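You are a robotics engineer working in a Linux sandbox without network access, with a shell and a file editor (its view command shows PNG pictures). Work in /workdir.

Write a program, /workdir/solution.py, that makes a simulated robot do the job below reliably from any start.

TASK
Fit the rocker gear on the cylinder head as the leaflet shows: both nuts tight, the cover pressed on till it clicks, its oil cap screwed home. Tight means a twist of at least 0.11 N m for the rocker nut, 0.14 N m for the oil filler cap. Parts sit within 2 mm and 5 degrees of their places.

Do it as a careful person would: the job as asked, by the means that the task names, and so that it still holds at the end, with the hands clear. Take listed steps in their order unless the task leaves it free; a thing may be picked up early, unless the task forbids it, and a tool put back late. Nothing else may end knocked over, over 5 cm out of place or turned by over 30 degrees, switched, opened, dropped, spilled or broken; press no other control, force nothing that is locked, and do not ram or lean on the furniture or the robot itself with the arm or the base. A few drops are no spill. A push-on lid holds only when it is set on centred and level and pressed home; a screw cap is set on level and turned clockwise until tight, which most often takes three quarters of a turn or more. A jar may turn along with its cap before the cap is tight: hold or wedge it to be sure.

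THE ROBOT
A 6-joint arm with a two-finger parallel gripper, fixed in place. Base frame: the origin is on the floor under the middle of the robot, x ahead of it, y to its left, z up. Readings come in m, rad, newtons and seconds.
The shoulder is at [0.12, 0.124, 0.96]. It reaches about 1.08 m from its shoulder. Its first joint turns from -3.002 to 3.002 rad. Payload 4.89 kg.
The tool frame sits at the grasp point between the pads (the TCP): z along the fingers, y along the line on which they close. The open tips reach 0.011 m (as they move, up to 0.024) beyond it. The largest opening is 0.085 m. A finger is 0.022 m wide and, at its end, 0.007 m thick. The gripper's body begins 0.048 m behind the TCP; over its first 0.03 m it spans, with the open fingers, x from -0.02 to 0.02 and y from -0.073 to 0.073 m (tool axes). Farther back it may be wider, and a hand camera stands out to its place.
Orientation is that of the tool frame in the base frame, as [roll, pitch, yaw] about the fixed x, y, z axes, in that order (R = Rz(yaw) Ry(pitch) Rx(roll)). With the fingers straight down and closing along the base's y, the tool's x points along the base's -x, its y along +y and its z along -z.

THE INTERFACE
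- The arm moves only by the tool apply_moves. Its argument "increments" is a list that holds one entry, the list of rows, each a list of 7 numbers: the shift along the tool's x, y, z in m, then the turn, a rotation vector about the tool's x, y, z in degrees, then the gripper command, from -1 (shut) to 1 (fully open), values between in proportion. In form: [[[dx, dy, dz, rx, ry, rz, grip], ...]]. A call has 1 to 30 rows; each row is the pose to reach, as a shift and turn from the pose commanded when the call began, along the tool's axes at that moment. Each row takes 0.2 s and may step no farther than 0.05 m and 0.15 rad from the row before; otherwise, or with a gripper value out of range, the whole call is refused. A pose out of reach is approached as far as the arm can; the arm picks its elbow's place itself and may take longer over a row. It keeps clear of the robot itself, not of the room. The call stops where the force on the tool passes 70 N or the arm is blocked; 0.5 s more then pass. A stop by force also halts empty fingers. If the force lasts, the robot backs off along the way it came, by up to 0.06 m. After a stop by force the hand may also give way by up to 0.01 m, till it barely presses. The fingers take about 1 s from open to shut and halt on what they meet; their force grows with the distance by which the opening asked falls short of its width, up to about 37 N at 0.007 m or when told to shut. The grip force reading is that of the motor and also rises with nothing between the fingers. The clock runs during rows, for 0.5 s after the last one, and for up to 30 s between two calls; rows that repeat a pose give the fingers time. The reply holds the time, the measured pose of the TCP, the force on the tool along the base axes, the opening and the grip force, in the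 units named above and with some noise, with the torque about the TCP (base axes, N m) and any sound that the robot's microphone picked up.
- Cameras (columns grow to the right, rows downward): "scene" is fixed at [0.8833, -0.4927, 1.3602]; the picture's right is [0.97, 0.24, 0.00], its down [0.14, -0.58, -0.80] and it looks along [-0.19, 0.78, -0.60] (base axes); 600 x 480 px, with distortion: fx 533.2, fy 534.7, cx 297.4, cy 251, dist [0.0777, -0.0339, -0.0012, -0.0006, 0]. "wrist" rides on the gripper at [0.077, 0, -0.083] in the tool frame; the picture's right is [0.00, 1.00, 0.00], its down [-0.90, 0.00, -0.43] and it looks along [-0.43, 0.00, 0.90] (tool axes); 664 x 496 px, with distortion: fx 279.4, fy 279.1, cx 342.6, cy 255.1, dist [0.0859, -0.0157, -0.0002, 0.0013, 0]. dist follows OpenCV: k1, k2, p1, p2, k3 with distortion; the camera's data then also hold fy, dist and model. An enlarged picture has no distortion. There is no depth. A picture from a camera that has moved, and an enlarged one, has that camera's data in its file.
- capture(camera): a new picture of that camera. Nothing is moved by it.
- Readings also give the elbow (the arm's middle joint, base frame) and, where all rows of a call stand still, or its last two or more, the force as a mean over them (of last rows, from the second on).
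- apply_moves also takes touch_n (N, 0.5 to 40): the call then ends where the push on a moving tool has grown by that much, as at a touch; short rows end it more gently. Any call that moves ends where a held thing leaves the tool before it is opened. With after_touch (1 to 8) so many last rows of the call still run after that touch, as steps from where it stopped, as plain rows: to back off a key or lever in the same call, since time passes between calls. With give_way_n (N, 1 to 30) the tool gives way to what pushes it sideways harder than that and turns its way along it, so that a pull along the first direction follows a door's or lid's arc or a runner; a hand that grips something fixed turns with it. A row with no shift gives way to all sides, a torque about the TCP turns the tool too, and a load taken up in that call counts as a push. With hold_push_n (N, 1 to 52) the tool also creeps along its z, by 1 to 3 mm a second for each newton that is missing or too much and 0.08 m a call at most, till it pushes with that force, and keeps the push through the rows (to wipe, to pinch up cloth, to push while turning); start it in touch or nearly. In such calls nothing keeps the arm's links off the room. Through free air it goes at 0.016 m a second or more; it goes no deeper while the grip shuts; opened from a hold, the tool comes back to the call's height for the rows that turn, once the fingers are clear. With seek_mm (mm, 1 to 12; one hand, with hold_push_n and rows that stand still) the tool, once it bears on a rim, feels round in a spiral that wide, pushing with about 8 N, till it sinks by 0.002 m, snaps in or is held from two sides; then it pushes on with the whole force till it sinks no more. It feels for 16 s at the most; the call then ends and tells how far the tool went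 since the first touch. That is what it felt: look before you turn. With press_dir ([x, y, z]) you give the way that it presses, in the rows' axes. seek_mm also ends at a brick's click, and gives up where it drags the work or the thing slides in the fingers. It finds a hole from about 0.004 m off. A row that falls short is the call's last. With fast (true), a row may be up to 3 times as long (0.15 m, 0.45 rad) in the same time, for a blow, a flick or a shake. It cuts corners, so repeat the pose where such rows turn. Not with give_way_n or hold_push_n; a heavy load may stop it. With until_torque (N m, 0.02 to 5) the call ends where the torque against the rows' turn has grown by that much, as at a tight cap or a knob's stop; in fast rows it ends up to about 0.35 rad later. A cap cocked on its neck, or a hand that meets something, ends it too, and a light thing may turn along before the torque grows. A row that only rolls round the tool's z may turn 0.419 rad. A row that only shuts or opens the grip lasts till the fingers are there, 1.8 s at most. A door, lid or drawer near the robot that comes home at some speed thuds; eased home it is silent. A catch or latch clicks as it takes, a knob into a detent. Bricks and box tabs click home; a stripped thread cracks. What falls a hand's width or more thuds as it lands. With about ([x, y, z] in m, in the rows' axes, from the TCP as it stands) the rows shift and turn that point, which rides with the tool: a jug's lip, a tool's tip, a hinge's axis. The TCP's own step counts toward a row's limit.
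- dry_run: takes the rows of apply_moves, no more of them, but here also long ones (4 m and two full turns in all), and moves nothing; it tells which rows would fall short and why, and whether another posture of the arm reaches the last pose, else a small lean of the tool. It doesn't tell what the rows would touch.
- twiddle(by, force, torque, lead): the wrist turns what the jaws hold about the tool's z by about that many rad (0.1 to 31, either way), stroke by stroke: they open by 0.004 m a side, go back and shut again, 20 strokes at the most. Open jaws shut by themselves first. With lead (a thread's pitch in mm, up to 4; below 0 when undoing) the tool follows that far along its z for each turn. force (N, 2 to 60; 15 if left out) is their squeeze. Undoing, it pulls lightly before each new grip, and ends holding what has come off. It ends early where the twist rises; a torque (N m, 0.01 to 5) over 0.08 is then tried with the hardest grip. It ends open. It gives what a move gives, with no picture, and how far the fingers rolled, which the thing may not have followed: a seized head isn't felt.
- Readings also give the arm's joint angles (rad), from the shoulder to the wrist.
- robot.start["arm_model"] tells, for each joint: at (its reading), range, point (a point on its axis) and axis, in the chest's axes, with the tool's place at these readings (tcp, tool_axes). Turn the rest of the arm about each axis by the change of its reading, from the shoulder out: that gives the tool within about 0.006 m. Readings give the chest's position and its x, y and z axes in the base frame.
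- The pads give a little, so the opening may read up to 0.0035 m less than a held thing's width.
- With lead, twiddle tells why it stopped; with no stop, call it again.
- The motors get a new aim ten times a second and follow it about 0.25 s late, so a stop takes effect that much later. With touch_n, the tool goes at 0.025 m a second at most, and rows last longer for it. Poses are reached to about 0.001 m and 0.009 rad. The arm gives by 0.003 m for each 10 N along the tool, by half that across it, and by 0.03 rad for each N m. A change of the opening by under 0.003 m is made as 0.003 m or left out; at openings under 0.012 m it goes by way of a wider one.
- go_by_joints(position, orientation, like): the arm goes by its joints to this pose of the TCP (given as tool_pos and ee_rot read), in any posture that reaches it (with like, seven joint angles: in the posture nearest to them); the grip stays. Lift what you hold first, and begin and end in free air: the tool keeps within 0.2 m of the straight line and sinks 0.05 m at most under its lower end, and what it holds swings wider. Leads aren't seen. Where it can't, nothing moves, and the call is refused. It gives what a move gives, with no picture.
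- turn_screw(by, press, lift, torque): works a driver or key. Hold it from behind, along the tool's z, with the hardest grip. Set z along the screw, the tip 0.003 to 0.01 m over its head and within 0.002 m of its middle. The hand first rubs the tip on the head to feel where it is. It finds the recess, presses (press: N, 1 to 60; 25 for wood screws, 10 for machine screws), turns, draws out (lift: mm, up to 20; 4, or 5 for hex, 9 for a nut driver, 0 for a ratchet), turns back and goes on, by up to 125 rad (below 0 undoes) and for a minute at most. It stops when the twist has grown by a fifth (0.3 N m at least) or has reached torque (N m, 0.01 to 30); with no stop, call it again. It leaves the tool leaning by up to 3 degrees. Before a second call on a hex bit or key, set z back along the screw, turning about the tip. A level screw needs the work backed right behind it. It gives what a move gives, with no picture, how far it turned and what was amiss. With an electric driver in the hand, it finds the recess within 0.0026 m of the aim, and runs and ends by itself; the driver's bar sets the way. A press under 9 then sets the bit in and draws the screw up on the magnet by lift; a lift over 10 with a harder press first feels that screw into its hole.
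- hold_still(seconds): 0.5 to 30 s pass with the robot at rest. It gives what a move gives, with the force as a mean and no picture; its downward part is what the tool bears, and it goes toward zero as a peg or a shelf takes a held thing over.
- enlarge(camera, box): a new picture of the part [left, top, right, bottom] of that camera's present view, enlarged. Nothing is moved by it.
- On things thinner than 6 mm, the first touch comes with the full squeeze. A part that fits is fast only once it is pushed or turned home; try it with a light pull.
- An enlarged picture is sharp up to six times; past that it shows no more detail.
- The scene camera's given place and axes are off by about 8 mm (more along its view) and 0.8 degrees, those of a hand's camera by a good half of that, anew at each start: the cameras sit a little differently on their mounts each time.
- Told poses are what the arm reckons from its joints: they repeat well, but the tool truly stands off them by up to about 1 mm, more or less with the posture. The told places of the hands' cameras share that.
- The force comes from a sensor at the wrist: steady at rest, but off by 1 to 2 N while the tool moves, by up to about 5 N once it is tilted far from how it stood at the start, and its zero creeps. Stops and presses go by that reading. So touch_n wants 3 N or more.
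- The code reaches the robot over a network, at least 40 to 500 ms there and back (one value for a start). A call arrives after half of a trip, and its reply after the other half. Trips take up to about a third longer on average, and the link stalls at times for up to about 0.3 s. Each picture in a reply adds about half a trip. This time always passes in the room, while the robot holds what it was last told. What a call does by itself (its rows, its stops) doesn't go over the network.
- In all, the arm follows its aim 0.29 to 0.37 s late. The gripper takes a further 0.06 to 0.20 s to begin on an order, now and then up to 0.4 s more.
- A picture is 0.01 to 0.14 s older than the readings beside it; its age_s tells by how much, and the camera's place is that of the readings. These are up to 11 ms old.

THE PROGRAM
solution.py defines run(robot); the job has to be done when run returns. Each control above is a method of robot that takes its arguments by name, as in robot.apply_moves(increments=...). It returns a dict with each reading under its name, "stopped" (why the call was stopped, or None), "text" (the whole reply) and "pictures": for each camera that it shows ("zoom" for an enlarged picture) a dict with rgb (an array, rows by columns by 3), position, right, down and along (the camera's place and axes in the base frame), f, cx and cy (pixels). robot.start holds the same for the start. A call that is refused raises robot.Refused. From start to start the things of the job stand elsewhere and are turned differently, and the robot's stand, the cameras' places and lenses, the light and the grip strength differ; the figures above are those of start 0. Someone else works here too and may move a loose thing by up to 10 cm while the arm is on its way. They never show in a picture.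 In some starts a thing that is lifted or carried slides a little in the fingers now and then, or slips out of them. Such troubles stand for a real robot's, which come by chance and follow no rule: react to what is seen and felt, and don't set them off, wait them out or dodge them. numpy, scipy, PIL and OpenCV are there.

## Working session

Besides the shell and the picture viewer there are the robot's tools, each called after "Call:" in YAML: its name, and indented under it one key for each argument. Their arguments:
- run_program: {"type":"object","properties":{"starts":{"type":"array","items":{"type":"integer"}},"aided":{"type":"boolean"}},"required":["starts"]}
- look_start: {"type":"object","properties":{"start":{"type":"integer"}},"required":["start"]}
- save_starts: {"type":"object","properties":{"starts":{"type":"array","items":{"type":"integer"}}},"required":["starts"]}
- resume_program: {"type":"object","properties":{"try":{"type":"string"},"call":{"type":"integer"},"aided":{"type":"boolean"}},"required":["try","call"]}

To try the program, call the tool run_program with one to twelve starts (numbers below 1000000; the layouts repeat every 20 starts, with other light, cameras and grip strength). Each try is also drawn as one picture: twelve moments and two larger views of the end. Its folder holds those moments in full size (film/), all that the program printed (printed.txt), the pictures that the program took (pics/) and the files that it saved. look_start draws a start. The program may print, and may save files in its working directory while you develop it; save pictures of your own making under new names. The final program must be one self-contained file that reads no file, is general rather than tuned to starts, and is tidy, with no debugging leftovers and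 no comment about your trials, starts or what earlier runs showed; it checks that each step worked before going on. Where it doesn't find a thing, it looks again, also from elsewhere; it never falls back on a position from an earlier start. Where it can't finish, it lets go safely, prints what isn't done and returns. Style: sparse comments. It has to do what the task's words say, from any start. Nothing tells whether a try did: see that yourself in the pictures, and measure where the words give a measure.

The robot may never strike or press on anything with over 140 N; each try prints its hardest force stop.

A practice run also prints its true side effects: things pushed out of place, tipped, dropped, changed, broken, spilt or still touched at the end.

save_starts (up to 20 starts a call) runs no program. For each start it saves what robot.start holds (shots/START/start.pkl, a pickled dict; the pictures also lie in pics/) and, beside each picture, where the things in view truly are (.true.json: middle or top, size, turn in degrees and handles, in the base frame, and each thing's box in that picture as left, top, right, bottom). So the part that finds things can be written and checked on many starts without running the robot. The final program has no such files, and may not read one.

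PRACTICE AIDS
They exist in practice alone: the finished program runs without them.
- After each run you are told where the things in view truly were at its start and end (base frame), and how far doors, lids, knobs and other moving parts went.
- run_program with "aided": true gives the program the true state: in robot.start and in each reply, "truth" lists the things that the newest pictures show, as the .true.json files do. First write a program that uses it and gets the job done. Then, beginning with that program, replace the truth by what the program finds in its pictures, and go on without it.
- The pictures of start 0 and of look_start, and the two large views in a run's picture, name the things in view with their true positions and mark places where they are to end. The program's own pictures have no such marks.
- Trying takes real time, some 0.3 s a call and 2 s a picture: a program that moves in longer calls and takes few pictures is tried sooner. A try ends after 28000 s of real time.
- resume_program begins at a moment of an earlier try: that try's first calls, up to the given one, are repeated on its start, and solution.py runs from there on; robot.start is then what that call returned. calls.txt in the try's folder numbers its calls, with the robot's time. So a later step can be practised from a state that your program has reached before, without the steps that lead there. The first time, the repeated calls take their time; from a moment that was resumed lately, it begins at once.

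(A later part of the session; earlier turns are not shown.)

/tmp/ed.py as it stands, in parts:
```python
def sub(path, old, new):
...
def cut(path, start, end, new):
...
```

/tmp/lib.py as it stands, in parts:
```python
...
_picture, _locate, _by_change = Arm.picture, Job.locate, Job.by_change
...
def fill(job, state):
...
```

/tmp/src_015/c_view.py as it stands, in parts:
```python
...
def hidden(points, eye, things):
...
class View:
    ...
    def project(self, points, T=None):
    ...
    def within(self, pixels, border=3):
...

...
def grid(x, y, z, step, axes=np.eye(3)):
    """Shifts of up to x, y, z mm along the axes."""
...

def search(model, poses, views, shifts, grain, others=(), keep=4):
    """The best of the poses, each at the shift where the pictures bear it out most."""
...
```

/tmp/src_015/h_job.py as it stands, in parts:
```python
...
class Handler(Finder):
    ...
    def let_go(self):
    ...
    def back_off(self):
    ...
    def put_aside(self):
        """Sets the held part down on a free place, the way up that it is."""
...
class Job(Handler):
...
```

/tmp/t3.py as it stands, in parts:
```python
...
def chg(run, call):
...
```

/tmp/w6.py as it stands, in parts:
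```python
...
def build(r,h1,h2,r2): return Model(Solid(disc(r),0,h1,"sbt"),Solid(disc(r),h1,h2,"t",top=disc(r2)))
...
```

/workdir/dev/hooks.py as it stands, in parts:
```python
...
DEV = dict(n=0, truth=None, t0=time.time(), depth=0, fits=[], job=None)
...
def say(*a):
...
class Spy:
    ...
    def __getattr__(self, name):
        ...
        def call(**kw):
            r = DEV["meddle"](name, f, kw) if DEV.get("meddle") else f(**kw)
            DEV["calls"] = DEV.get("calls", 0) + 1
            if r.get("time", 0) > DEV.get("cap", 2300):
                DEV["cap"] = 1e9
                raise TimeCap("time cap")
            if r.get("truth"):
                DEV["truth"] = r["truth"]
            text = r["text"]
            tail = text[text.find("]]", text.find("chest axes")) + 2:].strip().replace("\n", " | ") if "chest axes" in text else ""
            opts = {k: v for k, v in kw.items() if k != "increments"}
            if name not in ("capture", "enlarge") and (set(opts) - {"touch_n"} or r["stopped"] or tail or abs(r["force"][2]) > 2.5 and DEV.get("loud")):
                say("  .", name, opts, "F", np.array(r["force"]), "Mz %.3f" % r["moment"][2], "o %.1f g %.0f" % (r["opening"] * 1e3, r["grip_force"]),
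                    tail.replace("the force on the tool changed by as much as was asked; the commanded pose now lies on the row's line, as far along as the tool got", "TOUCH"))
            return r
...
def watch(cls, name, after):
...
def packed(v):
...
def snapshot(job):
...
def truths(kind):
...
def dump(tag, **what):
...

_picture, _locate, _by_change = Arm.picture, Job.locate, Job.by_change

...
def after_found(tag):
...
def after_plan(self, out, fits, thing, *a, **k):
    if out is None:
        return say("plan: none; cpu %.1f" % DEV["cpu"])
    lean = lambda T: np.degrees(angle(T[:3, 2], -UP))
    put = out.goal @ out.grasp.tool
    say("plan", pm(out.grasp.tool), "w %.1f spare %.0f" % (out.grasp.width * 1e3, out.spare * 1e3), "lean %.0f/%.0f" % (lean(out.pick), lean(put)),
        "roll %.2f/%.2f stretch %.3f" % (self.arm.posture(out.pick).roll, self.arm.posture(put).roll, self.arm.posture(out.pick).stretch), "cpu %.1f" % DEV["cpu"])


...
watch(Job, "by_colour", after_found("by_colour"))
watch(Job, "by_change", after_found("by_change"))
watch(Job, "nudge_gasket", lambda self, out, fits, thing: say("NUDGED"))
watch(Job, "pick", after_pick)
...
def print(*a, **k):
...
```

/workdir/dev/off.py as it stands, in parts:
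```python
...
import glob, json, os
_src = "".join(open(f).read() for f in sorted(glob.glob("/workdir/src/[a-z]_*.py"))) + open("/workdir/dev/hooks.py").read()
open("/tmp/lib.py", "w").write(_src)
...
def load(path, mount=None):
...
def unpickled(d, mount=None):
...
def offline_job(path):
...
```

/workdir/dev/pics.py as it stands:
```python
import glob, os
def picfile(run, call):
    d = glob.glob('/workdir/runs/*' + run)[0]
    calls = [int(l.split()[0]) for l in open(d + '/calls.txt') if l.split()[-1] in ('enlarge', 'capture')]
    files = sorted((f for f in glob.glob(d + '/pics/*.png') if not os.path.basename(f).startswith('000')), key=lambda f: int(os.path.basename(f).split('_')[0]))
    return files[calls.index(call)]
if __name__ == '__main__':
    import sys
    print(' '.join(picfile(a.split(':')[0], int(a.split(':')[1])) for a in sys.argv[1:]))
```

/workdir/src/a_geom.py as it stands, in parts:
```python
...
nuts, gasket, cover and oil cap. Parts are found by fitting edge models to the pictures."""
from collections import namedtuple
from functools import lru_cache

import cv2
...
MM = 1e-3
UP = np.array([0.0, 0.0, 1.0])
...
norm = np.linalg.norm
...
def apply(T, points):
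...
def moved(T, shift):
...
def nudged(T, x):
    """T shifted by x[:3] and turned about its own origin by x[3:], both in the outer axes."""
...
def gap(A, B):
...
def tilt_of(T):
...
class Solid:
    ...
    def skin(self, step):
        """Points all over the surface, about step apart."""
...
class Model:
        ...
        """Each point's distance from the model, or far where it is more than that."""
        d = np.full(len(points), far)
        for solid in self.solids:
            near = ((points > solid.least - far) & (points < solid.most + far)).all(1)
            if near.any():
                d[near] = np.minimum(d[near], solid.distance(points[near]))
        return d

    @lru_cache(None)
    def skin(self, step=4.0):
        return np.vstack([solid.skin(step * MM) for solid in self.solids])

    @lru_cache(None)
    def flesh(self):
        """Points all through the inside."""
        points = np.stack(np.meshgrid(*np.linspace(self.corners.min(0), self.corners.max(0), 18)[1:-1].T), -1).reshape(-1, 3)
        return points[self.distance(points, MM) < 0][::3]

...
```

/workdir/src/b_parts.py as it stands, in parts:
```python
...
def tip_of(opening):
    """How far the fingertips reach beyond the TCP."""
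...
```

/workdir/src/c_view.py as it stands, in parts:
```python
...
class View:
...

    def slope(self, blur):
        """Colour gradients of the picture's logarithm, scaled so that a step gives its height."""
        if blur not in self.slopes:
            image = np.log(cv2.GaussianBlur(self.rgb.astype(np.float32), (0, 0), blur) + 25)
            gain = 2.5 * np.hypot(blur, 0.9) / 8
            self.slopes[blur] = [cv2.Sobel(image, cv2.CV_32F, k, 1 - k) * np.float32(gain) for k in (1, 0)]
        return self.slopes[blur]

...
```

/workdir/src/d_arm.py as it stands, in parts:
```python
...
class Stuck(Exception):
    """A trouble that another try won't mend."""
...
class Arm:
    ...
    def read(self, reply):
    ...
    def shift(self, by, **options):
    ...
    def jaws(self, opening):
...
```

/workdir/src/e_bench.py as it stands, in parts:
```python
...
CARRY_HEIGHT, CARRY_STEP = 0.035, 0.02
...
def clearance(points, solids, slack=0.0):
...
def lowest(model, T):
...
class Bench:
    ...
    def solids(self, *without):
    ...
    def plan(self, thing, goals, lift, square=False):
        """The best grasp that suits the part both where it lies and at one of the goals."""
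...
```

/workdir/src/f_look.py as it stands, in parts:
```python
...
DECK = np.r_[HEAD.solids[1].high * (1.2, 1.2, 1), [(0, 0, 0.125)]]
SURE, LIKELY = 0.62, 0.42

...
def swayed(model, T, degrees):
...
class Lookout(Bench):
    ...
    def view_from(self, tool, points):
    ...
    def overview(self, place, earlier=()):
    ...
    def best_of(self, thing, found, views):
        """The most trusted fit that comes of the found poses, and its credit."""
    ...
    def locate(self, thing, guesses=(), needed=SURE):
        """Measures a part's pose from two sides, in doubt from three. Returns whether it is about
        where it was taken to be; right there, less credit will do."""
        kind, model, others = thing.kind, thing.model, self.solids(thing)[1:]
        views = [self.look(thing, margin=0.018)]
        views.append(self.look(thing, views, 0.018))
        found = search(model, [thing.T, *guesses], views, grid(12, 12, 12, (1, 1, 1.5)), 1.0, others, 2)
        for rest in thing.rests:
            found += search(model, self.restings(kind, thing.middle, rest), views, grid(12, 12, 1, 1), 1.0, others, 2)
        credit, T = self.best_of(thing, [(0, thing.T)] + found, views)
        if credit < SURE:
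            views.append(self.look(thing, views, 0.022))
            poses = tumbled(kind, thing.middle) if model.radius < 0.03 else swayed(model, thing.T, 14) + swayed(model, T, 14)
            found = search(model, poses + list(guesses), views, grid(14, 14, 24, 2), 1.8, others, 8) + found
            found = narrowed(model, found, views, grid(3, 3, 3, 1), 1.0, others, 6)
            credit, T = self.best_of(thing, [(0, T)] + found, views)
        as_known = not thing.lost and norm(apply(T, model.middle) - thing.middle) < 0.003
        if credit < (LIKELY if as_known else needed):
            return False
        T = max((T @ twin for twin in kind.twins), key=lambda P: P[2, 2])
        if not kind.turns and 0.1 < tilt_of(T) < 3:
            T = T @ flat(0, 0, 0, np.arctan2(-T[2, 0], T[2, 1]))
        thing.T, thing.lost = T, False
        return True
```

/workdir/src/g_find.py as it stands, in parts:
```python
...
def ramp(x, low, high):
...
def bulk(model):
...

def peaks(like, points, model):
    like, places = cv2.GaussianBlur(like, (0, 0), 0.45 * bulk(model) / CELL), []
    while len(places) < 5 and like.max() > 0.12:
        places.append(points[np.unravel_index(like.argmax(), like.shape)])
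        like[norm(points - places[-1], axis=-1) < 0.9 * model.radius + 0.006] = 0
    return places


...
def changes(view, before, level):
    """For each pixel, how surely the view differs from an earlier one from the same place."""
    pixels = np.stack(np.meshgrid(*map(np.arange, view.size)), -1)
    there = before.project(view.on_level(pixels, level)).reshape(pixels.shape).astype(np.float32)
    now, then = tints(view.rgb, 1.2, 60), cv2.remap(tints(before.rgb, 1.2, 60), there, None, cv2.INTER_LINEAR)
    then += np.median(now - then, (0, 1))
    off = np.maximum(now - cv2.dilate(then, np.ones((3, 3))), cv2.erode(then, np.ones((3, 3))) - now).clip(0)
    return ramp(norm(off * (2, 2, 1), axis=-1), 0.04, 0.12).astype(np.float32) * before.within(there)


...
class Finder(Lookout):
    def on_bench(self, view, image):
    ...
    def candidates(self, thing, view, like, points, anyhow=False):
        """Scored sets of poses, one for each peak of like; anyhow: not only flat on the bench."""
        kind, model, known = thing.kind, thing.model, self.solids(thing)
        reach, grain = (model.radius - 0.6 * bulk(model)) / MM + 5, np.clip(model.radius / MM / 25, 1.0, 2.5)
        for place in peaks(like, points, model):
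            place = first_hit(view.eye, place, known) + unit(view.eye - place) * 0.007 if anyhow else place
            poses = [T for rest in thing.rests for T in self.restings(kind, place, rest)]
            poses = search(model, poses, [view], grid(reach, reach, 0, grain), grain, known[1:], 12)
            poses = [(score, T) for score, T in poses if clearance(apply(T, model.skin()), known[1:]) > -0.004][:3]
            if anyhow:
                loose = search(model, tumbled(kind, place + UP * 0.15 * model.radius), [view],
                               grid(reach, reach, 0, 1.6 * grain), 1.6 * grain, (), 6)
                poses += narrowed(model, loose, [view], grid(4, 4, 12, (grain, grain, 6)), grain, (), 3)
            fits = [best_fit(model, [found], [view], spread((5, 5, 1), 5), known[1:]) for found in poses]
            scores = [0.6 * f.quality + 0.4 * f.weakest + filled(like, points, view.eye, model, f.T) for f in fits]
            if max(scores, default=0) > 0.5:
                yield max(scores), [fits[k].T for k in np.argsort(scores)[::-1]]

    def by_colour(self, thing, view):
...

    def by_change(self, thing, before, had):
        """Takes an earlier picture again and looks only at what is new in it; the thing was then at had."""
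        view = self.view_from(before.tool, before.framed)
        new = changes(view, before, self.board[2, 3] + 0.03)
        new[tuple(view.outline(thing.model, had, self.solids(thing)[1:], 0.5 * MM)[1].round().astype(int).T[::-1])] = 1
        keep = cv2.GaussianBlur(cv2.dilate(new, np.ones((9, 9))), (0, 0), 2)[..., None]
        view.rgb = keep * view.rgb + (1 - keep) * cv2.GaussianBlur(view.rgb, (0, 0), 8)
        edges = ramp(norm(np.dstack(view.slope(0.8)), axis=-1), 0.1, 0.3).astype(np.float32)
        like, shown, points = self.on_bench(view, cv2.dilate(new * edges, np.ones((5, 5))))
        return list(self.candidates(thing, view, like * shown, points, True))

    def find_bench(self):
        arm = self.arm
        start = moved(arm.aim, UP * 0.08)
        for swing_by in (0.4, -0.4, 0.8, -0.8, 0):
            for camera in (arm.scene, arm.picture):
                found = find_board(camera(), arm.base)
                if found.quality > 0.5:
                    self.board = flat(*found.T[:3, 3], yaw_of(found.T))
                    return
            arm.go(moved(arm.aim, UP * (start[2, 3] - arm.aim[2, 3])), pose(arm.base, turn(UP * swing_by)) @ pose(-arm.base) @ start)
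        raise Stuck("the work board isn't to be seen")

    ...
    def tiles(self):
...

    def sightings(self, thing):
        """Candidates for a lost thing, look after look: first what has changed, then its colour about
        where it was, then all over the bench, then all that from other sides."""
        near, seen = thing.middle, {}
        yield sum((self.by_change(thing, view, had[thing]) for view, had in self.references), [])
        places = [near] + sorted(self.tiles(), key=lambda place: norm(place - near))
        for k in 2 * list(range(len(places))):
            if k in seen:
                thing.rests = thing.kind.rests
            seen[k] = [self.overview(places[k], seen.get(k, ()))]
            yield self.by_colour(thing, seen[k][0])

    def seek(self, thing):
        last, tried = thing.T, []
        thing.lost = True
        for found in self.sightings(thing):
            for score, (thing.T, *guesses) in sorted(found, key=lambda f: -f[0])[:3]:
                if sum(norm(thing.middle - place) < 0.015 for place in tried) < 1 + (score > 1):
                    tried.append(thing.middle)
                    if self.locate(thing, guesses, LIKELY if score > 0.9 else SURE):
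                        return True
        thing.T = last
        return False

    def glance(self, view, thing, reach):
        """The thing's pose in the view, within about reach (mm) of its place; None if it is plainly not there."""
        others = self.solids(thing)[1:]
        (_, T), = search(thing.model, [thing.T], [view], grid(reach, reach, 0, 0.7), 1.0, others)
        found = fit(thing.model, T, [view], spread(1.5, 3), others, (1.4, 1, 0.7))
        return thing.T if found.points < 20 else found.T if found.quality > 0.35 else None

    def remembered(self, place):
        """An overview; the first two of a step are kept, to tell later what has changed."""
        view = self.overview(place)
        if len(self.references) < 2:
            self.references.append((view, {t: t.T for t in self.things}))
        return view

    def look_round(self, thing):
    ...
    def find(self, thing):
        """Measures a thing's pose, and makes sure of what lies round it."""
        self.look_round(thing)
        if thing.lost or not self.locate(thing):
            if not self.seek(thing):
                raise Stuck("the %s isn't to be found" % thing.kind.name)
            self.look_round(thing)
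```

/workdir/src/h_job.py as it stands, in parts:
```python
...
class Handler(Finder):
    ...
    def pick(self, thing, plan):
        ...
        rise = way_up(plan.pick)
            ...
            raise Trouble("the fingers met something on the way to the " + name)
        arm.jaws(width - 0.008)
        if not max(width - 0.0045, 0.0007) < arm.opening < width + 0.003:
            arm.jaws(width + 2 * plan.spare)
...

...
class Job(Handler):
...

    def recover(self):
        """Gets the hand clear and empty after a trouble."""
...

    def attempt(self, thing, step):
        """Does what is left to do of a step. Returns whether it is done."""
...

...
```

```bash
cd /workdir; cat > /tmp/e2.py <<'E'
exec(open('/tmp/ed.py').read())
A,B,C,D,E_,F,G,H = ['/workdir/src/'+n for n in 'a_geom.py b_parts.py c_view.py d_arm.py e_bench.py f_look.py g_find.py h_job.py'.split()]
sub(A, "from collections import namedtuple\n", "from collections import namedtuple\nfrom copy import copy\n")
sub(C, '''    def slope(self, blur):''', '''    def only(self, mask):
        """This view with all but the mask blurred away."""
        view, keep = copy(self), cv2.GaussianBlur(cv2.dilate(mask, np.ones((9, 9))), (0, 0), 2)[..., None]
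        view.rgb, view.slopes, view.maps = keep * self.rgb + (1 - keep) * cv2.GaussianBlur(self.rgb, (0, 0), 8), {}, {}
        return view

    def slope(self, blur):''')
sub(G, '''    return ramp(norm(off * (2, 2, 1), axis=-1), 0.04, 0.12).astype(np.float32) * before.within(there)''',
'''    new = ramp(norm(off * (2, 2, 1), axis=-1), 0.03, 0.09).astype(np.float32) * before.within(there)
    return cv2.morphologyEx(new, cv2.MORPH_OPEN, np.ones((3, 3)))''')
sub(G, '''def peaks(like''', '''def grain_for(model):
    return np.clip(model.radius / MM / 25, 1.0, 2.5)


def peaks(like''')
sub(G, "(model.radius - 0.6 * bulk(model)) / MM + 5, np.clip(model.radius / MM / 25, 1.0, 2.5)", "(model.radius - 0.6 * bulk(model)) / MM + 5, grain_for(model)")
cut(G, "    def by_change(self", "    def find_bench", '''    def by_change(self, thing, view, before):
        new = changes(view, before, self.board[2, 3] + 0.03)
        view = view.only(new)
        edges = ramp(norm(np.dstack(view.slope(0.8)), axis=-1), 0.1, 0.3).astype(np.float32)
        like, shown, points = self.on_bench(view, cv2.dilate(new * edges, np.ones((5, 5))))
        like[like > 0] *= ~hidden(points[like > 0], view.eye, view.hand)
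        return list(self.candidates(thing, view, like * shown, points, True))

    def by_guess(self, thing, views):
        model, others, grain = thing.model, self.solids(thing)[1:], grain_for(thing.model)
        found = []
        for guess in thing.guesses:
            poses = search(model, swayed(model, guess, 12), views, grid(12, 12, 6, (grain, grain, 6)), grain, others, 2)
            credit, T = self.best_of(thing, [(0, guess)] + poses, views)
            found += [(2.5 * credit, [T])] * (credit > 0.3)
        return found

''')
cut(G, "    def sightings(self", "    def glance", '''    def sightings(self, thing):
        """Candidates for a lost thing, look after look: first in pictures taken again from where the
        earlier ones were, then by its colour all over the bench, then that from other sides."""
        near, seen = thing.middle, {}
        views = [self.view_from(before.tool, before.framed) for before in self.references]
        found = self.by_guess(thing, views)
        for view, before in zip(views, self.references):
            found += self.by_change(thing, view, before) if thing.model.radius < 0.05 else self.by_colour(thing, view)
        yield found
        places = [near] + sorted(self.tiles(), key=lambda place: norm(place - near))
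        for k in 2 * list(range(len(places))):
            if k in seen:
                thing.rests = thing.kind.rests
            seen[k] = [self.overview(places[k], seen.get(k, ()))]
            yield self.by_colour(thing, seen[k][0])

    def seek(self, thing):
        last, tried = thing.T, []
        thing.lost = True
        for found in self.sightings(thing):
            count = len(tried)
            for score, (thing.T, *guesses) in sorted(found, key=lambda f: -f[0]):
                if len(tried) < count + 3 and sum(norm(thing.middle - place) < 0.015 for place in tried) < 1 + (score > 1):
                    tried.append(thing.middle)
                    if self.locate(thing, guesses, LIKELY if score > 0.9 else SURE):
                        return True
        thing.T = last
        return False

''')
sub(G, "self.references.append((view, {t: t.T for t in self.things}))", "self.references.append(view)")
sub(G, '''        self.look_round(thing)
        if thing.lost or not self.locate(thing):
            if not self.seek(thing):
                raise Stuck("the %s isn't to be found" % thing.kind.name)
            self.look_round(thing)''', '''        if not thing.lost:
            self.look_round(thing)
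        if thing.lost or not self.locate(thing):
            if not self.seek(thing):
                raise Stuck("the %s isn't to be found" % thing.kind.name)
            self.look_round(thing)''')
sub(H, '''        arm.jaws(width - 0.008)
''', '''        if lowest_corner(plan.pick, width) < lowest(thing.model, thing.T) + 0.002 and not plan.grasp.deep:
            arm.shift(-rise * 0.002, step=0.001, touch_n=3)
        arm.jaws(width - 0.008)
''')
cut(H, "    def recover(self", "    def attempt", '''    def fallen(self, thing, T):
        while clearance(apply(moved(T, -UP * 0.003), thing.model.skin()), self.solids(thing)) > -0.0015:
            T = moved(T, -UP * 0.002)
        return T

    def recover(self):
        """Gets the hand clear and empty after a trouble. A part that slipped out did so a little way back."""
        arm, thing = self.arm, self.held
        if thing and not arm.holding:
            taken = thing.T
            self.let_go()
            back = gap(thing.T, taken) * (1, 1, 0, 1, 1, 1)
            rows = max(norm(back[:2]) / CARRY_STEP, norm(back[3:]) / 0.13, 1)
            thing.guesses = [self.fallen(thing, nudged(thing.T, back * min(k / rows, 1))) for k in (0, 1, 2)] + [taken]
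            thing.T, thing.rests, thing.lost = thing.guesses[1], thing.kind.rests, True
        self.back_off()
        if self.held:
            self.put_aside()

''')
E
python3 /tmp/e2.py; grep -n "self.outermost" -A2 src/b_parts.py; cat /tmp/ed.py
```

```text
135:        self.outermost = np.array([[(x, y, tip_of(g.width), 1) for x in (-0.011, 0.011) for y in (-g.width / 2, g.width / 2)]
136-                                   + [(0.1, 0, -0.072, 1)] for g in self.grasps])
137-
def sub(path, old, new):
    s=open(path).read()
    assert s.count(old)==1, (path, old, s.count(old))
    open(path,'w').write(s.replace(old,new))
def cut(path, start, end, new):
    s=open(path).read()
    a=s.index(start); b=s.index(end,a+1) if end else len(s)
    open(path,'w').write(s[:a]+new+s[b:])
```

```bash
cd /workdir; cat > /tmp/e3.py <<'E'
exec(open('/tmp/ed.py').read())
A,B,C,D,E_,F,G,H = ['/workdir/src/'+n for n in 'a_geom.py b_parts.py c_view.py d_arm.py e_bench.py f_look.py g_find.py h_job.py'.split()]
sub(B, '''@lru_cache(None)
def hand_model''', '''def tip_corners(opening):
    return [(x, y, tip_of(opening)) for x in (-0.011, 0.011) for y in (-opening / 2, opening / 2)]


@lru_cache(None)
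def hand_model''')
cut(B, "        self.outermost =", "\n    @lru_cache", "        self.outermost = np.array([[(*p, 1) for p in tip_corners(g.width) + [(0.1, 0, -0.072)]] for g in self.grasps])\n")
sub(H, '''        if lowest_corner(plan.pick, width) < lowest(thing.model, thing.T) + 0.002 and not plan.grasp.deep:
            arm.shift(-rise * 0.002, step=0.001, touch_n=3)
''', '''        if 0 < apply(plan.pick, tip_corners(width))[:, 2].min() - lowest(thing.model, thing.T) < 0.002:
            arm.shift(-rise * 0.002, step=0.001, touch_n=3)  # a low grasp: down to what the part lies on
''')
h='/workdir/dev/hooks.py'
sub(h, '''def by_change(self, thing, before, had):
    state = snapshot(self)
    out = _by_change(self, thing, before, had)
    dump("chg", state=state, index=self.things.index(thing), had=had, views=[packed(before), DEV["pics"][-1]] if DEV.get("pics") else [], truth=truths(thing.kind))
    return out


Arm.picture, Job.locate, Job.by_change = picture, locate, by_change''', '''def by_guess(self, thing, views):
    dump("seek", state=snapshot(self), index=self.things.index(thing), guesses=thing.guesses, views=[packed(v) for v in views],
         before=[packed(v) for v in self.references], truth=truths(thing.kind))
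    return _by_guess(self, thing, views)


Arm.picture, Job.locate, Job.by_guess = picture, locate, by_guess''')
sub(h, "_picture, _locate, _by_change = Arm.picture, Job.locate, Job.by_change", "_picture, _locate, _by_guess = Arm.picture, Job.locate, Job.by_guess")
sub(h, '''watch(Job, "nudge_gasket"''', '''watch(Job, "by_guess", after_found("by_guess"))
watch(Job, "nudge_gasket"''')
sub(h, '''        return say("plan: none; cpu %.1f" % DEV["cpu"])''', '''        DEV["nones"] = DEV.get("nones", 0) + 1
        return DEV["nones"] == 1 and say("plan: none; cpu %.1f" % DEV["cpu"])''')
sub(h, '''    lean = lambda T''', '''    DEV["nones"] = 0
    lean = lambda T''')
sub(h, '''            if r.get("time", 0) > DEV.get("cap", 2300):
''', '''            if r.get("time", 0) > DEV.get("cap", 2300) and name == "enlarge":
''')
E
python3 /tmp/e3.py; cat > /tmp/t4.py <<'E'
exec(open('/tmp/t3.py').read().split("if __name__")[0])
DEV['out'] = open('/dev/null','w')
import re
for run in map(int, sys.argv[1:]):
    calls = sorted(int(re.search(r'd(\d+)_chg', f).group(1)) for f in glob.glob(f'/workdir/runs/015_start{run}/d*_chg.pkl'))
    for a, b in zip(calls[::2], calls[1::2]):
        job, d, b1, v1 = chg(run, a)
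        _, d2, b2, v2 = chg(run, b)
        DEV['out'] = open('/dev/null','w')
        thing = job.things[d['index']]
        truth = [t for t in d['truth'] + d2['truth'] if all(o is thing or o.kind is not thing.kind or o.lost or norm(o.middle - t['centre']) > 0.01 for o in job.things)]
        thing.guesses = [d2['had']]
        t0 = time.process_time()
        found = [(s, P, 'g') for s, P in job.by_guess(thing, [v1, v2])]
        for v, bf in ((v1, b1), (v2, b2)):
            found += [(s, P, 'c') for s, P in (job.by_change(thing, v, bf) if thing.model.radius < 0.05 else job.by_colour(thing, v))]
        found.sort(key=lambda f: -f[0])
        err = lambda P: min([norm(apply(P[0], thing.model.middle) - t['centre']) * 1e3 for t in truth], default=-1)
        print(run, a, thing.kind.name, 'tilt', truth and truth[0]['tilt'], ' '.join('%s%.2f/%.0f' % (k, s, err(P)) for s, P, k in found[:7]), 'cpu %.0f' % (time.process_time() - t0), flush=True)
E
(python3 /tmp/t4.py 60 62 63 > /tmp/o1.txt 2>&1 &  python3 /tmp/t4.py 65 75 > /tmp/o2.txt 2>&1; wait); cat /tmp/o1.txt /tmp/o2.txt
```

```text
Traceback (most recent call last):
  File "/tmp/t4.py", line 14, in <module>
    found = [(s, P, 'g') for s, P in job.by_guess(thing, [v1, v2])]
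                                     ~~~~~~~~~~~~^^^^^^^^^^^^^^^^^
  File "/tmp/lib.py", line 1928, in wrapped
    out = plain(self, *a, **k)
  File "/tmp/lib.py", line 2016, in by_guess
    return _by_guess(self, thing, views)
  File "/tmp/lib.py", line 1368, in by_guess
    found += [(2.5 * credit, [T])] * (credit > 0.3)
             ~~~~~~~~~~~~~~~~~~~~~~^~~~~~~~~~~~~~~~
TypeError: can't multiply sequence by non-int of type 'numpy.bool'
Traceback (most recent call last):
  File "/tmp/t4.py", line 14, in <module>
    found = [(s, P, 'g') for s, P in job.by_guess(thing, [v1, v2])]
                                     ~~~~~~~~~~~~^^^^^^^^^^^^^^^^^
  File "/tmp/lib.py", line 1928, in wrapped
    out = plain(self, *a, **k)
  File "/tmp/lib.py", line 2016, in by_guess
    return _by_guess(self, thing, views)
  File "/tmp/lib.py", line 1368, in by_guess
    found += [(2.5 * credit, [T])] * (credit > 0.3)
             ~~~~~~~~~~~~~~~~~~~~~~^~~~~~~~~~~~~~~~
TypeError: can't multiply sequence by non-int of type 'numpy.bool'
```

```bash
cd /workdir; python3 - <<'E'
exec(open('/tmp/ed.py').read())
sub('/workdir/src/g_find.py', "            found += [(2.5 * credit, [T])] * (credit > 0.3)\n", "            if credit > 0.3:\n                found.append((2.5 * credit, [T]))\n")
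E
(OMP_NUM_THREADS=1 python3 /tmp/t4.py 60 62 63 > /tmp/o1.txt 2>&1 & sleep 3; OMP_NUM_THREADS=1 python3 /tmp/t4.py 65 75 > /tmp/o2.txt 2>&1; wait); cat /tmp/o1.txt /tmp/o2.txt
```

```text
60 54 pushrod tilt 45 c1.48/25 c1.47/10 g1.36/23 c1.07/38 c0.92/235 c0.67/254 c0.60/212 cpu 7
60 103 pushrod tilt 90 c1.58/34 c1.55/15 c1.53/4 c0.98/211 c0.88/214 c0.76/208 c0.74/208 cpu 6
60 195 pivot ball tilt 0 g2.23/2 c1.00/158 c0.89/143 c0.82/115 c0.63/11 c0.60/217 c0.56/121 cpu 8
60 266 pushrod tilt 112 c1.34/26 c1.31/27 c1.28/11 c1.23/58 c1.04/30 c1.00/88 c0.90/520 cpu 8
60 311 pushrod tilt 90 c1.07/132 c1.04/131 c0.96/162 c0.93/446 c0.89/450 c0.88/170 c0.76/174 cpu 7
60 486 pivot ball tilt 180 c1.56/43 c1.49/4 c1.46/10 c1.37/14 c1.36/11 c1.27/6 c1.22/36 cpu 6
60 518 pivot ball tilt 180 c1.53/37 c1.46/39 c1.44/10 c1.43/11 c1.41/15 c1.34/13 c1.31/6 cpu 8
60 541 pivot ball tilt 180 c1.54/41 c1.49/15 c1.42/4 c1.37/12 c1.36/37 c1.36/8 c1.34/11 cpu 9
60 572 pivot ball tilt 180 c1.58/37 c1.50/15 c1.48/8 c1.47/39 c1.43/10 c1.36/6 c1.32/34 cpu 8
62 54 pivot ball tilt 0 g1.95/1 c1.30/71 c1.29/71 c0.93/90 c0.81/91 c0.59/145 cpu 5
62 85 pivot ball tilt 0 g1.96/1 c1.22/65 c1.10/66 c1.09/65 c1.00/65 c0.85/196 c0.84/89 cpu 6
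62 175 pivot ball tilt 90 c1.59/110 c1.54/112 c1.44/8 c1.41/110 c1.39/15 c1.39/10 c1.38/108 cpu 6
62 197 pivot ball tilt 90 c1.51/110 c1.49/110 c1.49/113 c1.44/5 c1.42/110 c1.34/1 c1.26/5 cpu 9
62 228 pivot ball tilt 90 c1.51/110 c1.50/111 c1.49/2 c1.48/2 c1.45/113 c1.43/9 c1.38/111 cpu 8
62 287 pushrod tilt 0 g1.21/2 cpu 1
63 54 pushrod tilt 0 g2.02/2 c1.39/432 c0.84/279 c0.72/112 c0.71/158 c0.70/168 cpu 7
63 87 pushrod tilt 0 g2.02/2 c0.92/436 c0.69/180 c0.63/165 c0.55/403 c0.55/174 cpu 4
63 108 pushrod tilt 0 g1.97/2 c1.01/429 c0.86/279 c0.66/161 c0.61/180 cpu 5
63 138 pushrod tilt 0 g1.99/1 c1.08/428 c0.65/247 c0.64/101 c0.64/180 c0.60/162 c0.59/416 cpu 7
63 195 pushrod tilt 0 g1.87/2 c0.85/256 c0.73/230 c0.71/226 cpu 4
65 53 pivot ball tilt 0 g1.53/1 c0.62/178 cpu 3
65 83 pivot ball tilt 0 g1.70/0 c0.96/132 c0.81/209 c0.74/138 c0.66/134 cpu 4
65 153 pushrod tilt 0 c0.72/214 cpu 3
65 304 pivot ball tilt 0 c1.46/36 c1.45/36 c1.38/2 c1.37/2 g1.24/34 c1.23/16 c1.20/5 cpu 9
65 341 pivot ball tilt 0 c1.45/40 c1.42/40 c1.37/2 g1.31/36 c1.25/206 c1.24/5 c1.23/18 cpu 9
65 401 gasket tilt 0 g1.95/1 c1.25/10 c1.24/9 c1.23/9 c1.13/11 c0.94/10 c0.90/14 cpu 9
65 517 rocker nut tilt 90 c1.20/2 c1.19/21 c1.12/8 c1.05/6 c1.04/7 c1.02/6 c1.01/1 cpu 22
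65 568 rocker nut tilt 0 c1.36/8 c1.27/1 c1.23/16 c1.22/12 c1.11/13 c1.07/15 c0.96/115 cpu 16
65 623 rocker cover tilt 0 c1.36/1 c1.23/3 c1.00/40 c0.95/42 c0.52/38 cpu 9
65 653 rocker cover tilt 0 c1.51/1 c1.36/0 c1.00/40 c0.94/44 c0.54/47 cpu 8
75 54 pivot ball tilt 0 g1.53/2 c1.34/107 c0.97/53 c0.80/61 cpu 5
75 84 pivot ball tilt 0 g1.40/3 c1.14/55 c1.12/106 c0.94/189 c0.76/238 cpu 7
75 139 pivot ball tilt 180 c1.47/43 c1.43/39 c1.40/42 c1.30/44 c1.18/16 c1.13/1 c1.13/1 cpu 9
75 232 pivot ball tilt 90 c1.55/179 c1.44/177 c1.32/7 c1.32/179 c1.29/180 c1.07/203 c1.07/194 cpu 6
75 387 pushrod tilt 90 c1.55/6 c1.55/5 c1.54/3 c1.53/3 c0.93/120 c0.91/125 c0.91/93 cpu 7
75 498 pushrod tilt 0 c0.93/269 c0.91/267 c0.81/264 c0.80/262 c0.70/300 c0.64/469 cpu 5
75 536 pivot ball tilt 90 c1.17/144 c1.16/143 c1.15/142 c1.07/120 c0.80/177 c0.76/113 cpu 5
```

```bash
cd /workdir; cat > /tmp/e4.py <<'E'
exec(open('/tmp/ed.py').read())
A,B,C,D,E_,F,G,H = ['/workdir/src/'+n for n in 'a_geom.py b_parts.py c_view.py d_arm.py e_bench.py f_look.py g_find.py h_job.py'.split()]
sub(G, '''    def by_change(self, thing, view, before):
        new = changes(view, before, self.board[2, 3] + 0.03)
        view = view.only(new)
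''', '''    def by_change(self, thing, view, before, had):
        """Candidates from what is new in a view; in the one before it the thing was at had."""
        new = changes(view, before, self.board[2, 3] + 0.03)
        outline = cv2.convexHull(view.project(apply(had, thing.model.corners)).astype(np.int32))
        there = cv2.fillConvexPoly(np.zeros(new.shape, np.uint8), outline, 1)
        if new[there > 0].sum() < 0.1 * there.sum():
            yield 2.0, [had]
        new *= 1 - cv2.dilate(there, np.ones((5, 5)))
        view = view.only(new)
''')
sub(G, "        return list(self.candidates(thing, view, like * shown, points, True))", "        yield from self.candidates(thing, view, like * shown, points, True)")
sub(G, "for before in self.references]", "for before, _ in self.references]")
sub(G, '''        for view, before in zip(views, self.references):
            found += self.by_change(thing, view, before) if thing.model.radius < 0.05 else self.by_colour(thing, view)''',
'''        for view, (before, had) in zip(views, self.references):
            found += self.by_change(thing, view, before, had[thing]) if thing.model.radius < 0.05 else self.by_colour(thing, view)''')
sub(G, "self.references.append(view)", "self.references.append((view, {t: t.T for t in self.things}))")
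h='/workdir/dev/hooks.py'
sub(h, "before=[packed(v) for v in self.references]", "before=[(packed(v), had[thing]) for v, had in self.references]")
sub(h, '''watch(Job, "by_change"''', '''_by_change = Job.by_change
Job.by_change = lambda *a: list(_by_change(*a))
watch(Job, "by_change"''')
sub('/tmp/t4.py', "job.by_change(thing, v, bf)", "job.by_change(thing, v, bf, d2['had'])")
E
python3 /tmp/e4.py; (OMP_NUM_THREADS=1 python3 /tmp/t4.py 60 62 63 > /tmp/o1.txt 2>&1 & sleep 3; OMP_NUM_THREADS=1 python3 /tmp/t4.py 65 75 > /tmp/o2.txt 2>&1; wait); cat /tmp/o1.txt /tmp/o2.txt | cut -c1-90
```

```text
60 54 pushrod tilt 45 c1.54/35 c1.53/10 c1.52/10 g1.36/23 c0.92/235 c0.67/254 c0.60/212 cp
60 103 pushrod tilt 90 c1.58/34 c1.56/15 c1.53/4 c0.98/211 c0.88/214 c0.76/208 c0.74/208 c
60 195 pivot ball tilt 0 g2.23/2 c2.00/2 c2.00/2 c1.00/158 c0.89/143 c0.82/115 c0.60/217 c
60 266 pushrod tilt 112 c1.34/26 c1.31/27 c1.28/11 c1.23/58 c1.00/88 c0.90/520 c0.57/256 c
60 311 pushrod tilt 90 c2.00/99 c2.00/99 c1.07/132 c1.04/131 c0.96/162 c0.93/446 c0.89/450
60 486 pivot ball tilt 180 c1.49/4 c1.46/10 c1.37/14 c1.36/11 c1.27/6 c1.21/10 g1.18/35 cp
60 518 pivot ball tilt 180 c1.44/10 c1.43/11 c1.41/15 c1.34/13 c1.31/6 c1.15/10 c1.06/5 cp
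60 541 pivot ball tilt 180 c1.49/15 c1.42/4 c1.37/12 c1.36/8 c1.34/11 c1.28/113 g1.17/36 c
60 572 pivot ball tilt 180 c1.50/15 c1.48/8 c1.43/10 c1.36/6 c1.21/7 c1.17/11 g0.97/36 cpu
62 54 pivot ball tilt 0 c2.00/1 c2.00/1 g1.95/1 c1.30/71 c1.29/71 c0.93/90 c0.81/91 cpu 7
62 85 pivot ball tilt 0 c2.00/0 c2.00/0 g1.96/1 c1.22/65 c1.10/66 c1.09/65 c1.00/65 cpu 10
62 175 pivot ball tilt 90 c1.44/8 c1.39/15 c1.39/6 c1.39/10 c1.28/5 c1.24/9 c1.24/8 cpu 6
62 197 pivot ball tilt 90 c1.44/5 c1.39/3 c1.34/1 c1.26/5 c1.17/14 c1.14/8 c1.10/6 cpu 6
62 228 pivot ball tilt 90 c1.49/2 c1.48/2 c1.43/9 c1.27/14 c1.25/14 c1.24/16 c1.08/2 cpu 6
62 287 pushrod tilt 0 c2.00/0 c2.00/0 g1.21/2 cpu 1
63 54 pushrod tilt 0 g2.02/2 c2.00/1 c2.00/1 c1.39/432 c0.84/279 c0.72/112 c0.71/158 cpu 8
63 87 pushrod tilt 0 g2.02/2 c2.00/1 c2.00/1 c0.92/436 c0.69/180 c0.63/165 c0.55/403 cpu 6
63 108 pushrod tilt 0 c2.00/1 c2.00/1 g1.97/2 c1.01/429 c0.86/279 c0.66/161 c0.61/180 cpu 
63 138 pushrod tilt 0 c2.00/1 c2.00/1 g1.99/1 c1.08/428 c0.65/247 c0.64/101 c0.64/180 cpu 
63 195 pushrod tilt 0 c2.00/1 g1.87/2 c0.85/256 c0.73/230 c0.71/226 cpu 6
65 53 pivot ball tilt 0 c2.00/2 c2.00/2 g1.53/1 c0.62/178 cpu 3
65 83 pivot ball tilt 0 c2.00/1 c2.00/1 g1.70/0 c0.96/132 c0.81/209 c0.74/138 c0.66/134 cp
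65 153 pushrod tilt 0 c2.00/1 c0.72/214 cpu 3
65 304 pivot ball tilt 0 c1.38/2 c1.37/2 c1.31/9 g1.24/34 c1.23/16 c1.20/5 c1.20/4 cpu 8
65 341 pivot ball tilt 0 c1.37/2 c1.35/3 g1.31/36 c1.25/206 c1.24/5 c1.23/18 c1.23/29 cpu 
65 401 gasket tilt 0 g1.95/1 c1.25/10 c1.24/9 c1.23/9 c1.13/11 c0.94/10 c0.90/14 cpu 8
65 517 rocker nut tilt 90 c1.18/3 c1.16/3 c1.03/9 c1.01/2 c1.00/21 c0.94/5 c0.73/11 cpu 19
65 568 rocker nut tilt 0 c1.36/8 c1.27/1 c1.23/16 c1.22/12 c1.13/12 c1.11/13 c1.07/15 cpu 
65 623 rocker cover tilt 0 c1.36/1 c1.23/3 c1.00/40 c0.95/42 c0.52/38 cpu 9
65 653 rocker cover tilt 0 c1.51/1 c1.36/0 c1.00/40 c0.94/44 c0.54/47 cpu 8
75 54 pivot ball tilt 0 c2.00/1 c2.00/1 g1.53/2 c1.34/107 c0.97/53 c0.80/61 cpu 3
75 84 pivot ball tilt 0 c2.00/2 c2.00/2 g1.40/3 c1.14/55 c1.12/106 c0.94/189 c0.76/238 cpu
75 139 pivot ball tilt 180 c1.30/44 c1.26/9 c1.18/16 c1.13/1 c1.13/1 c1.11/4 c1.06/5 cpu 1
75 232 pivot ball tilt 90 c1.32/7 c1.29/180 c1.10/192 c1.07/203 c1.07/194 c0.92/231 c0.89/
75 387 pushrod tilt 90 c1.55/6 c1.55/5 c1.54/3 c1.53/3 c0.93/120 c0.91/125 c0.81/342 cpu 1
75 498 pushrod tilt 0 c2.00/2 c0.93/269 c0.91/267 c0.81/264 c0.80/262 c0.70/300 c0.64/469 
75 536 pivot ball tilt 90 c2.00/27 c2.00/27 c1.17/144 c1.16/143 c1.15/142 c1.07/120 c0.80/
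```

```bash
cd /workdir; cat > /tmp/t5.py <<'E'
exec(open('/workdir/dev/off.py').read())
import re
for run in sys.argv[1:]:
    for f in sorted(glob.glob(f'/workdir/runs/{run}/d*_loc.pkl')):
        d = pickle.load(open(f, 'rb'))
        if len(d['views']) < 3: continue
        job = offline_job(sorted(glob.glob(f'/workdir/runs/{run}/cp_*.pkl'))[0]); fill(job, d['state'])
        DEV['out'] = open('/dev/null','w')
        views = [unpickled(v, d['state']['mount']) for v in d['views']]
        thing = job.things[d['index']]
        T0 = thing.middle
        near = min([norm(T0 - t['centre']) for t in d['truth']], default=1)
        job.look = lambda *a, **k: views.pop(0)
        res = []
        plain = job.best_of
        job.best_of = lambda *a: res.append(plain(*a)) or res[-1]
        out = _locate(job, thing, d['guesses'], d['needed'])
        c, T = res[-1]
        m = apply(T, thing.model.middle)
        t = min(d['truth'], key=lambda t: norm(m - t['centre']), default=None)
        err = norm(m - t['centre']) * 1e3 if t else 999
        print(run[-2:], f[-12:-8], thing.kind.name[-4:], 'start %3.0f' % (near * 1e3), 'TRUE ' if err < 4 else 'false', '%.2f' % c, out, 'err %.0f tilt %.0f/%s' % (err, np.degrees(tilt_of(T)), t and t['tilt']), flush=True)
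E
(OMP_NUM_THREADS=1 python3 /tmp/t5.py 015_start60 015_start62 015_start63 > /tmp/o1.txt 2>&1 & sleep 3; OMP_NUM_THREADS=1 python3 /tmp/t5.py 015_start65 015_start75 > /tmp/o2.txt 2>&1; wait); cat /tmp/o1.txt /tmp/o2.txt | awk '$6=="TRUE" || $7>0.25 || $5<22'
```

```text
60 0062 hrod start  23 TRUE  0.45 True err 2 tilt 1/1
60 0068 hrod start  10 TRUE  0.76 True err 2 tilt 45/45
60 0280 hrod start  10 TRUE  0.66 True err 1 tilt 67/112
60 0495 ball start  43 false 0.28 False err 39 tilt 171/180
60 0515 ball start  40 false 0.27 False err 39 tilt 180/180
60 0526 ball start  37 false 0.29 False err 39 tilt 180/180
60 0538 ball start  39 false 0.34 False err 39 tilt 171/180
60 0549 ball start  41 false 0.31 False err 40 tilt 173/180
60 0570 ball start  39 false 0.36 False err 39 tilt 9/180
60 0581 ball start  37 false 0.31 False err 39 tilt 176/180
62 0173 ball start   8 TRUE  0.57 False err 1 tilt 90/90
62 0184 ball start 110 false 0.32 False err 113 tilt 180/90
62 0195 ball start 113 false 0.29 False err 113 tilt 180/90
62 0206 ball start 110 false 0.31 False err 113 tilt 13/90
62 0226 ball start 114 false 0.26 False err 112 tilt 180/90
62 0237 ball start 112 false 0.28 False err 113 tilt 173/90
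63 0095 hrod start 169 false 0.34 False err 182 tilt 90/0
63 0146 hrod start  34 TRUE  0.83 True err 1 tilt 0/0
65 0168 hrod start 212 false 0.38 False err 189 tilt 90/0
65 0399 sket start  31 false 0.43 False err 9 tilt 0/0
75 0147 ball start  39 false 0.29 False err 42 tilt 9/180
75 0230 ball start   6 TRUE  0.49 False err 1 tilt 90/90
75 0246 ball start 109 false 0.30 False err 104 tilt 170/0
75 0252 ball start   7 TRUE  0.59 True err 0 tilt 90/90
75 0385 hrod start  42 TRUE  0.31 False err 3 tilt 88/90
75 0435 hrod start  28 TRUE  0.86 True err 0 tilt 0/0
75 0526 hrod start 290 false 0.29 False err 290 tilt 90/0
75 0544 ball start 181 false 0.29 False err 179 tilt 93/90
```

```bash
cd /workdir; python3 - <<'E'
exec(open('/tmp/ed.py').read())
F='/workdir/src/f_look.py'
sub(F, "SURE, LIKELY = 0.62, 0.42", "SURE, LIKELY = 0.62, 0.45")
sub(F, "- thing.middle) < 0.003", "- thing.middle) < 0.01")
E
cat > dev/res.sh <<'E'
#!/bin/bash
# usage: dev/res.sh run cp steps [python lines...]  -> builds a resume program, prints the call to resume at
cd /workdir; d=$(ls -d runs/*$1); { echo; echo "RESUME, RESUME_STEPS = '/workdir/$d/cp_$2.pkl', $3"; shift 3; for l in "$@"; do echo "$l"; done; } > /tmp/cfg.py
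dev/build.sh dev/hooks.py dev/t_drop.py /tmp/cfg.py
grep -o "cp_.*pkl" /tmp/cfg.py | while read f; do python3 -c "import pickle;print('$d', pickle.load(open('$d/$f','rb'))['calls'])"; done
E
cat > dev/lg.sh <<'E'
#!/bin/bash
# usage: dev/lg.sh run [grep -E pattern] [width] -> condensed log
for d in $(ls -d /workdir/runs/$1); do echo "== $(basename $d)"
grep -E "${2:-.}" $d/log.txt | sed -E 's/credits ([^ ]+) [^v]*views/cr \1 v/; s/ cpu [0-9.]+//; s/; trying again//; s/ +/ /g; s/; the commanded pose is now the measured one//; s/\. apply_moves//; s/stops so far: //' | cut -c1-${3:-170}; done
E
chmod +x dev/*.sh; dev/res.sh 014_start48 9 1 "DROP_KINDS = []"
```

```text
2311 solution.py
runs/014_start48 303
```

```bash
cd /workdir && tail -30 solution.py && cat dev/res.sh && wc -l src/*.py
```

```text
    try:
        _carry(self, goal)
    finally:
        DEV["drop_in"] = None


def over(plain):
    def wrapped(self, step):
        armed("over", RNG.choice([0, 0, 2, 4]))
        armed("near", 0)
        try:
            return plain(self, step)
        finally:
            DEV["drop_in"] = None
    return wrapped


def do2(self, step):
    DEV["drops"] = [RNG.choice(DROP_WHERE) for _ in range(DROPS_PER_STEP)] if step.kind in DROP_KINDS else []
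    DEV["meddle"], t0 = meddle, self.arm.reply["time"]
    DEV["cap"] = min(t0 + STEP_CAP + 200 * (step.kind is ROCKER_NUT), RUN_CAP)
    _do2(self, step)
    say("RESULT ok", step.kind.name, "%.0f s" % (self.arm.reply["time"] - t0))


Job.carry, Job.do, Job.pick, Job.insert, Job.hang_gasket = carry, do2, pick, over(_insert), over(_hang)
RUN_CAP = 3200

RESUME, RESUME_STEPS = '/workdir/runs/014_start48/cp_9.pkl', 1
DROP_KINDS = []
#!/bin/bash
# usage: dev/res.sh run cp steps [python lines...]  -> builds a resume program, prints the call to resume at
cd /workdir; d=$(ls -d runs/*$1); { echo; echo "RESUME, RESUME_STEPS = '/workdir/$d/cp_$2.pkl', $3"; shift 3; for l in "$@"; do echo "$l"; done; } > /tmp/cfg.py
dev/build.sh dev/hooks.py dev/t_drop.py /tmp/cfg.py
grep -o "cp_.*pkl" /tmp/cfg.py | while read f; do python3 -c "import pickle;print('$d', pickle.load(open('$d/$f','rb'))['calls'])"; done
  234 src/a_geom.py
  205 src/b_parts.py
  242 src/c_view.py
  168 src/d_arm.py
  161 src/e_bench.py
  192 src/f_look.py
  291 src/g_find.py
  367 src/h_job.py
 1860 total
```

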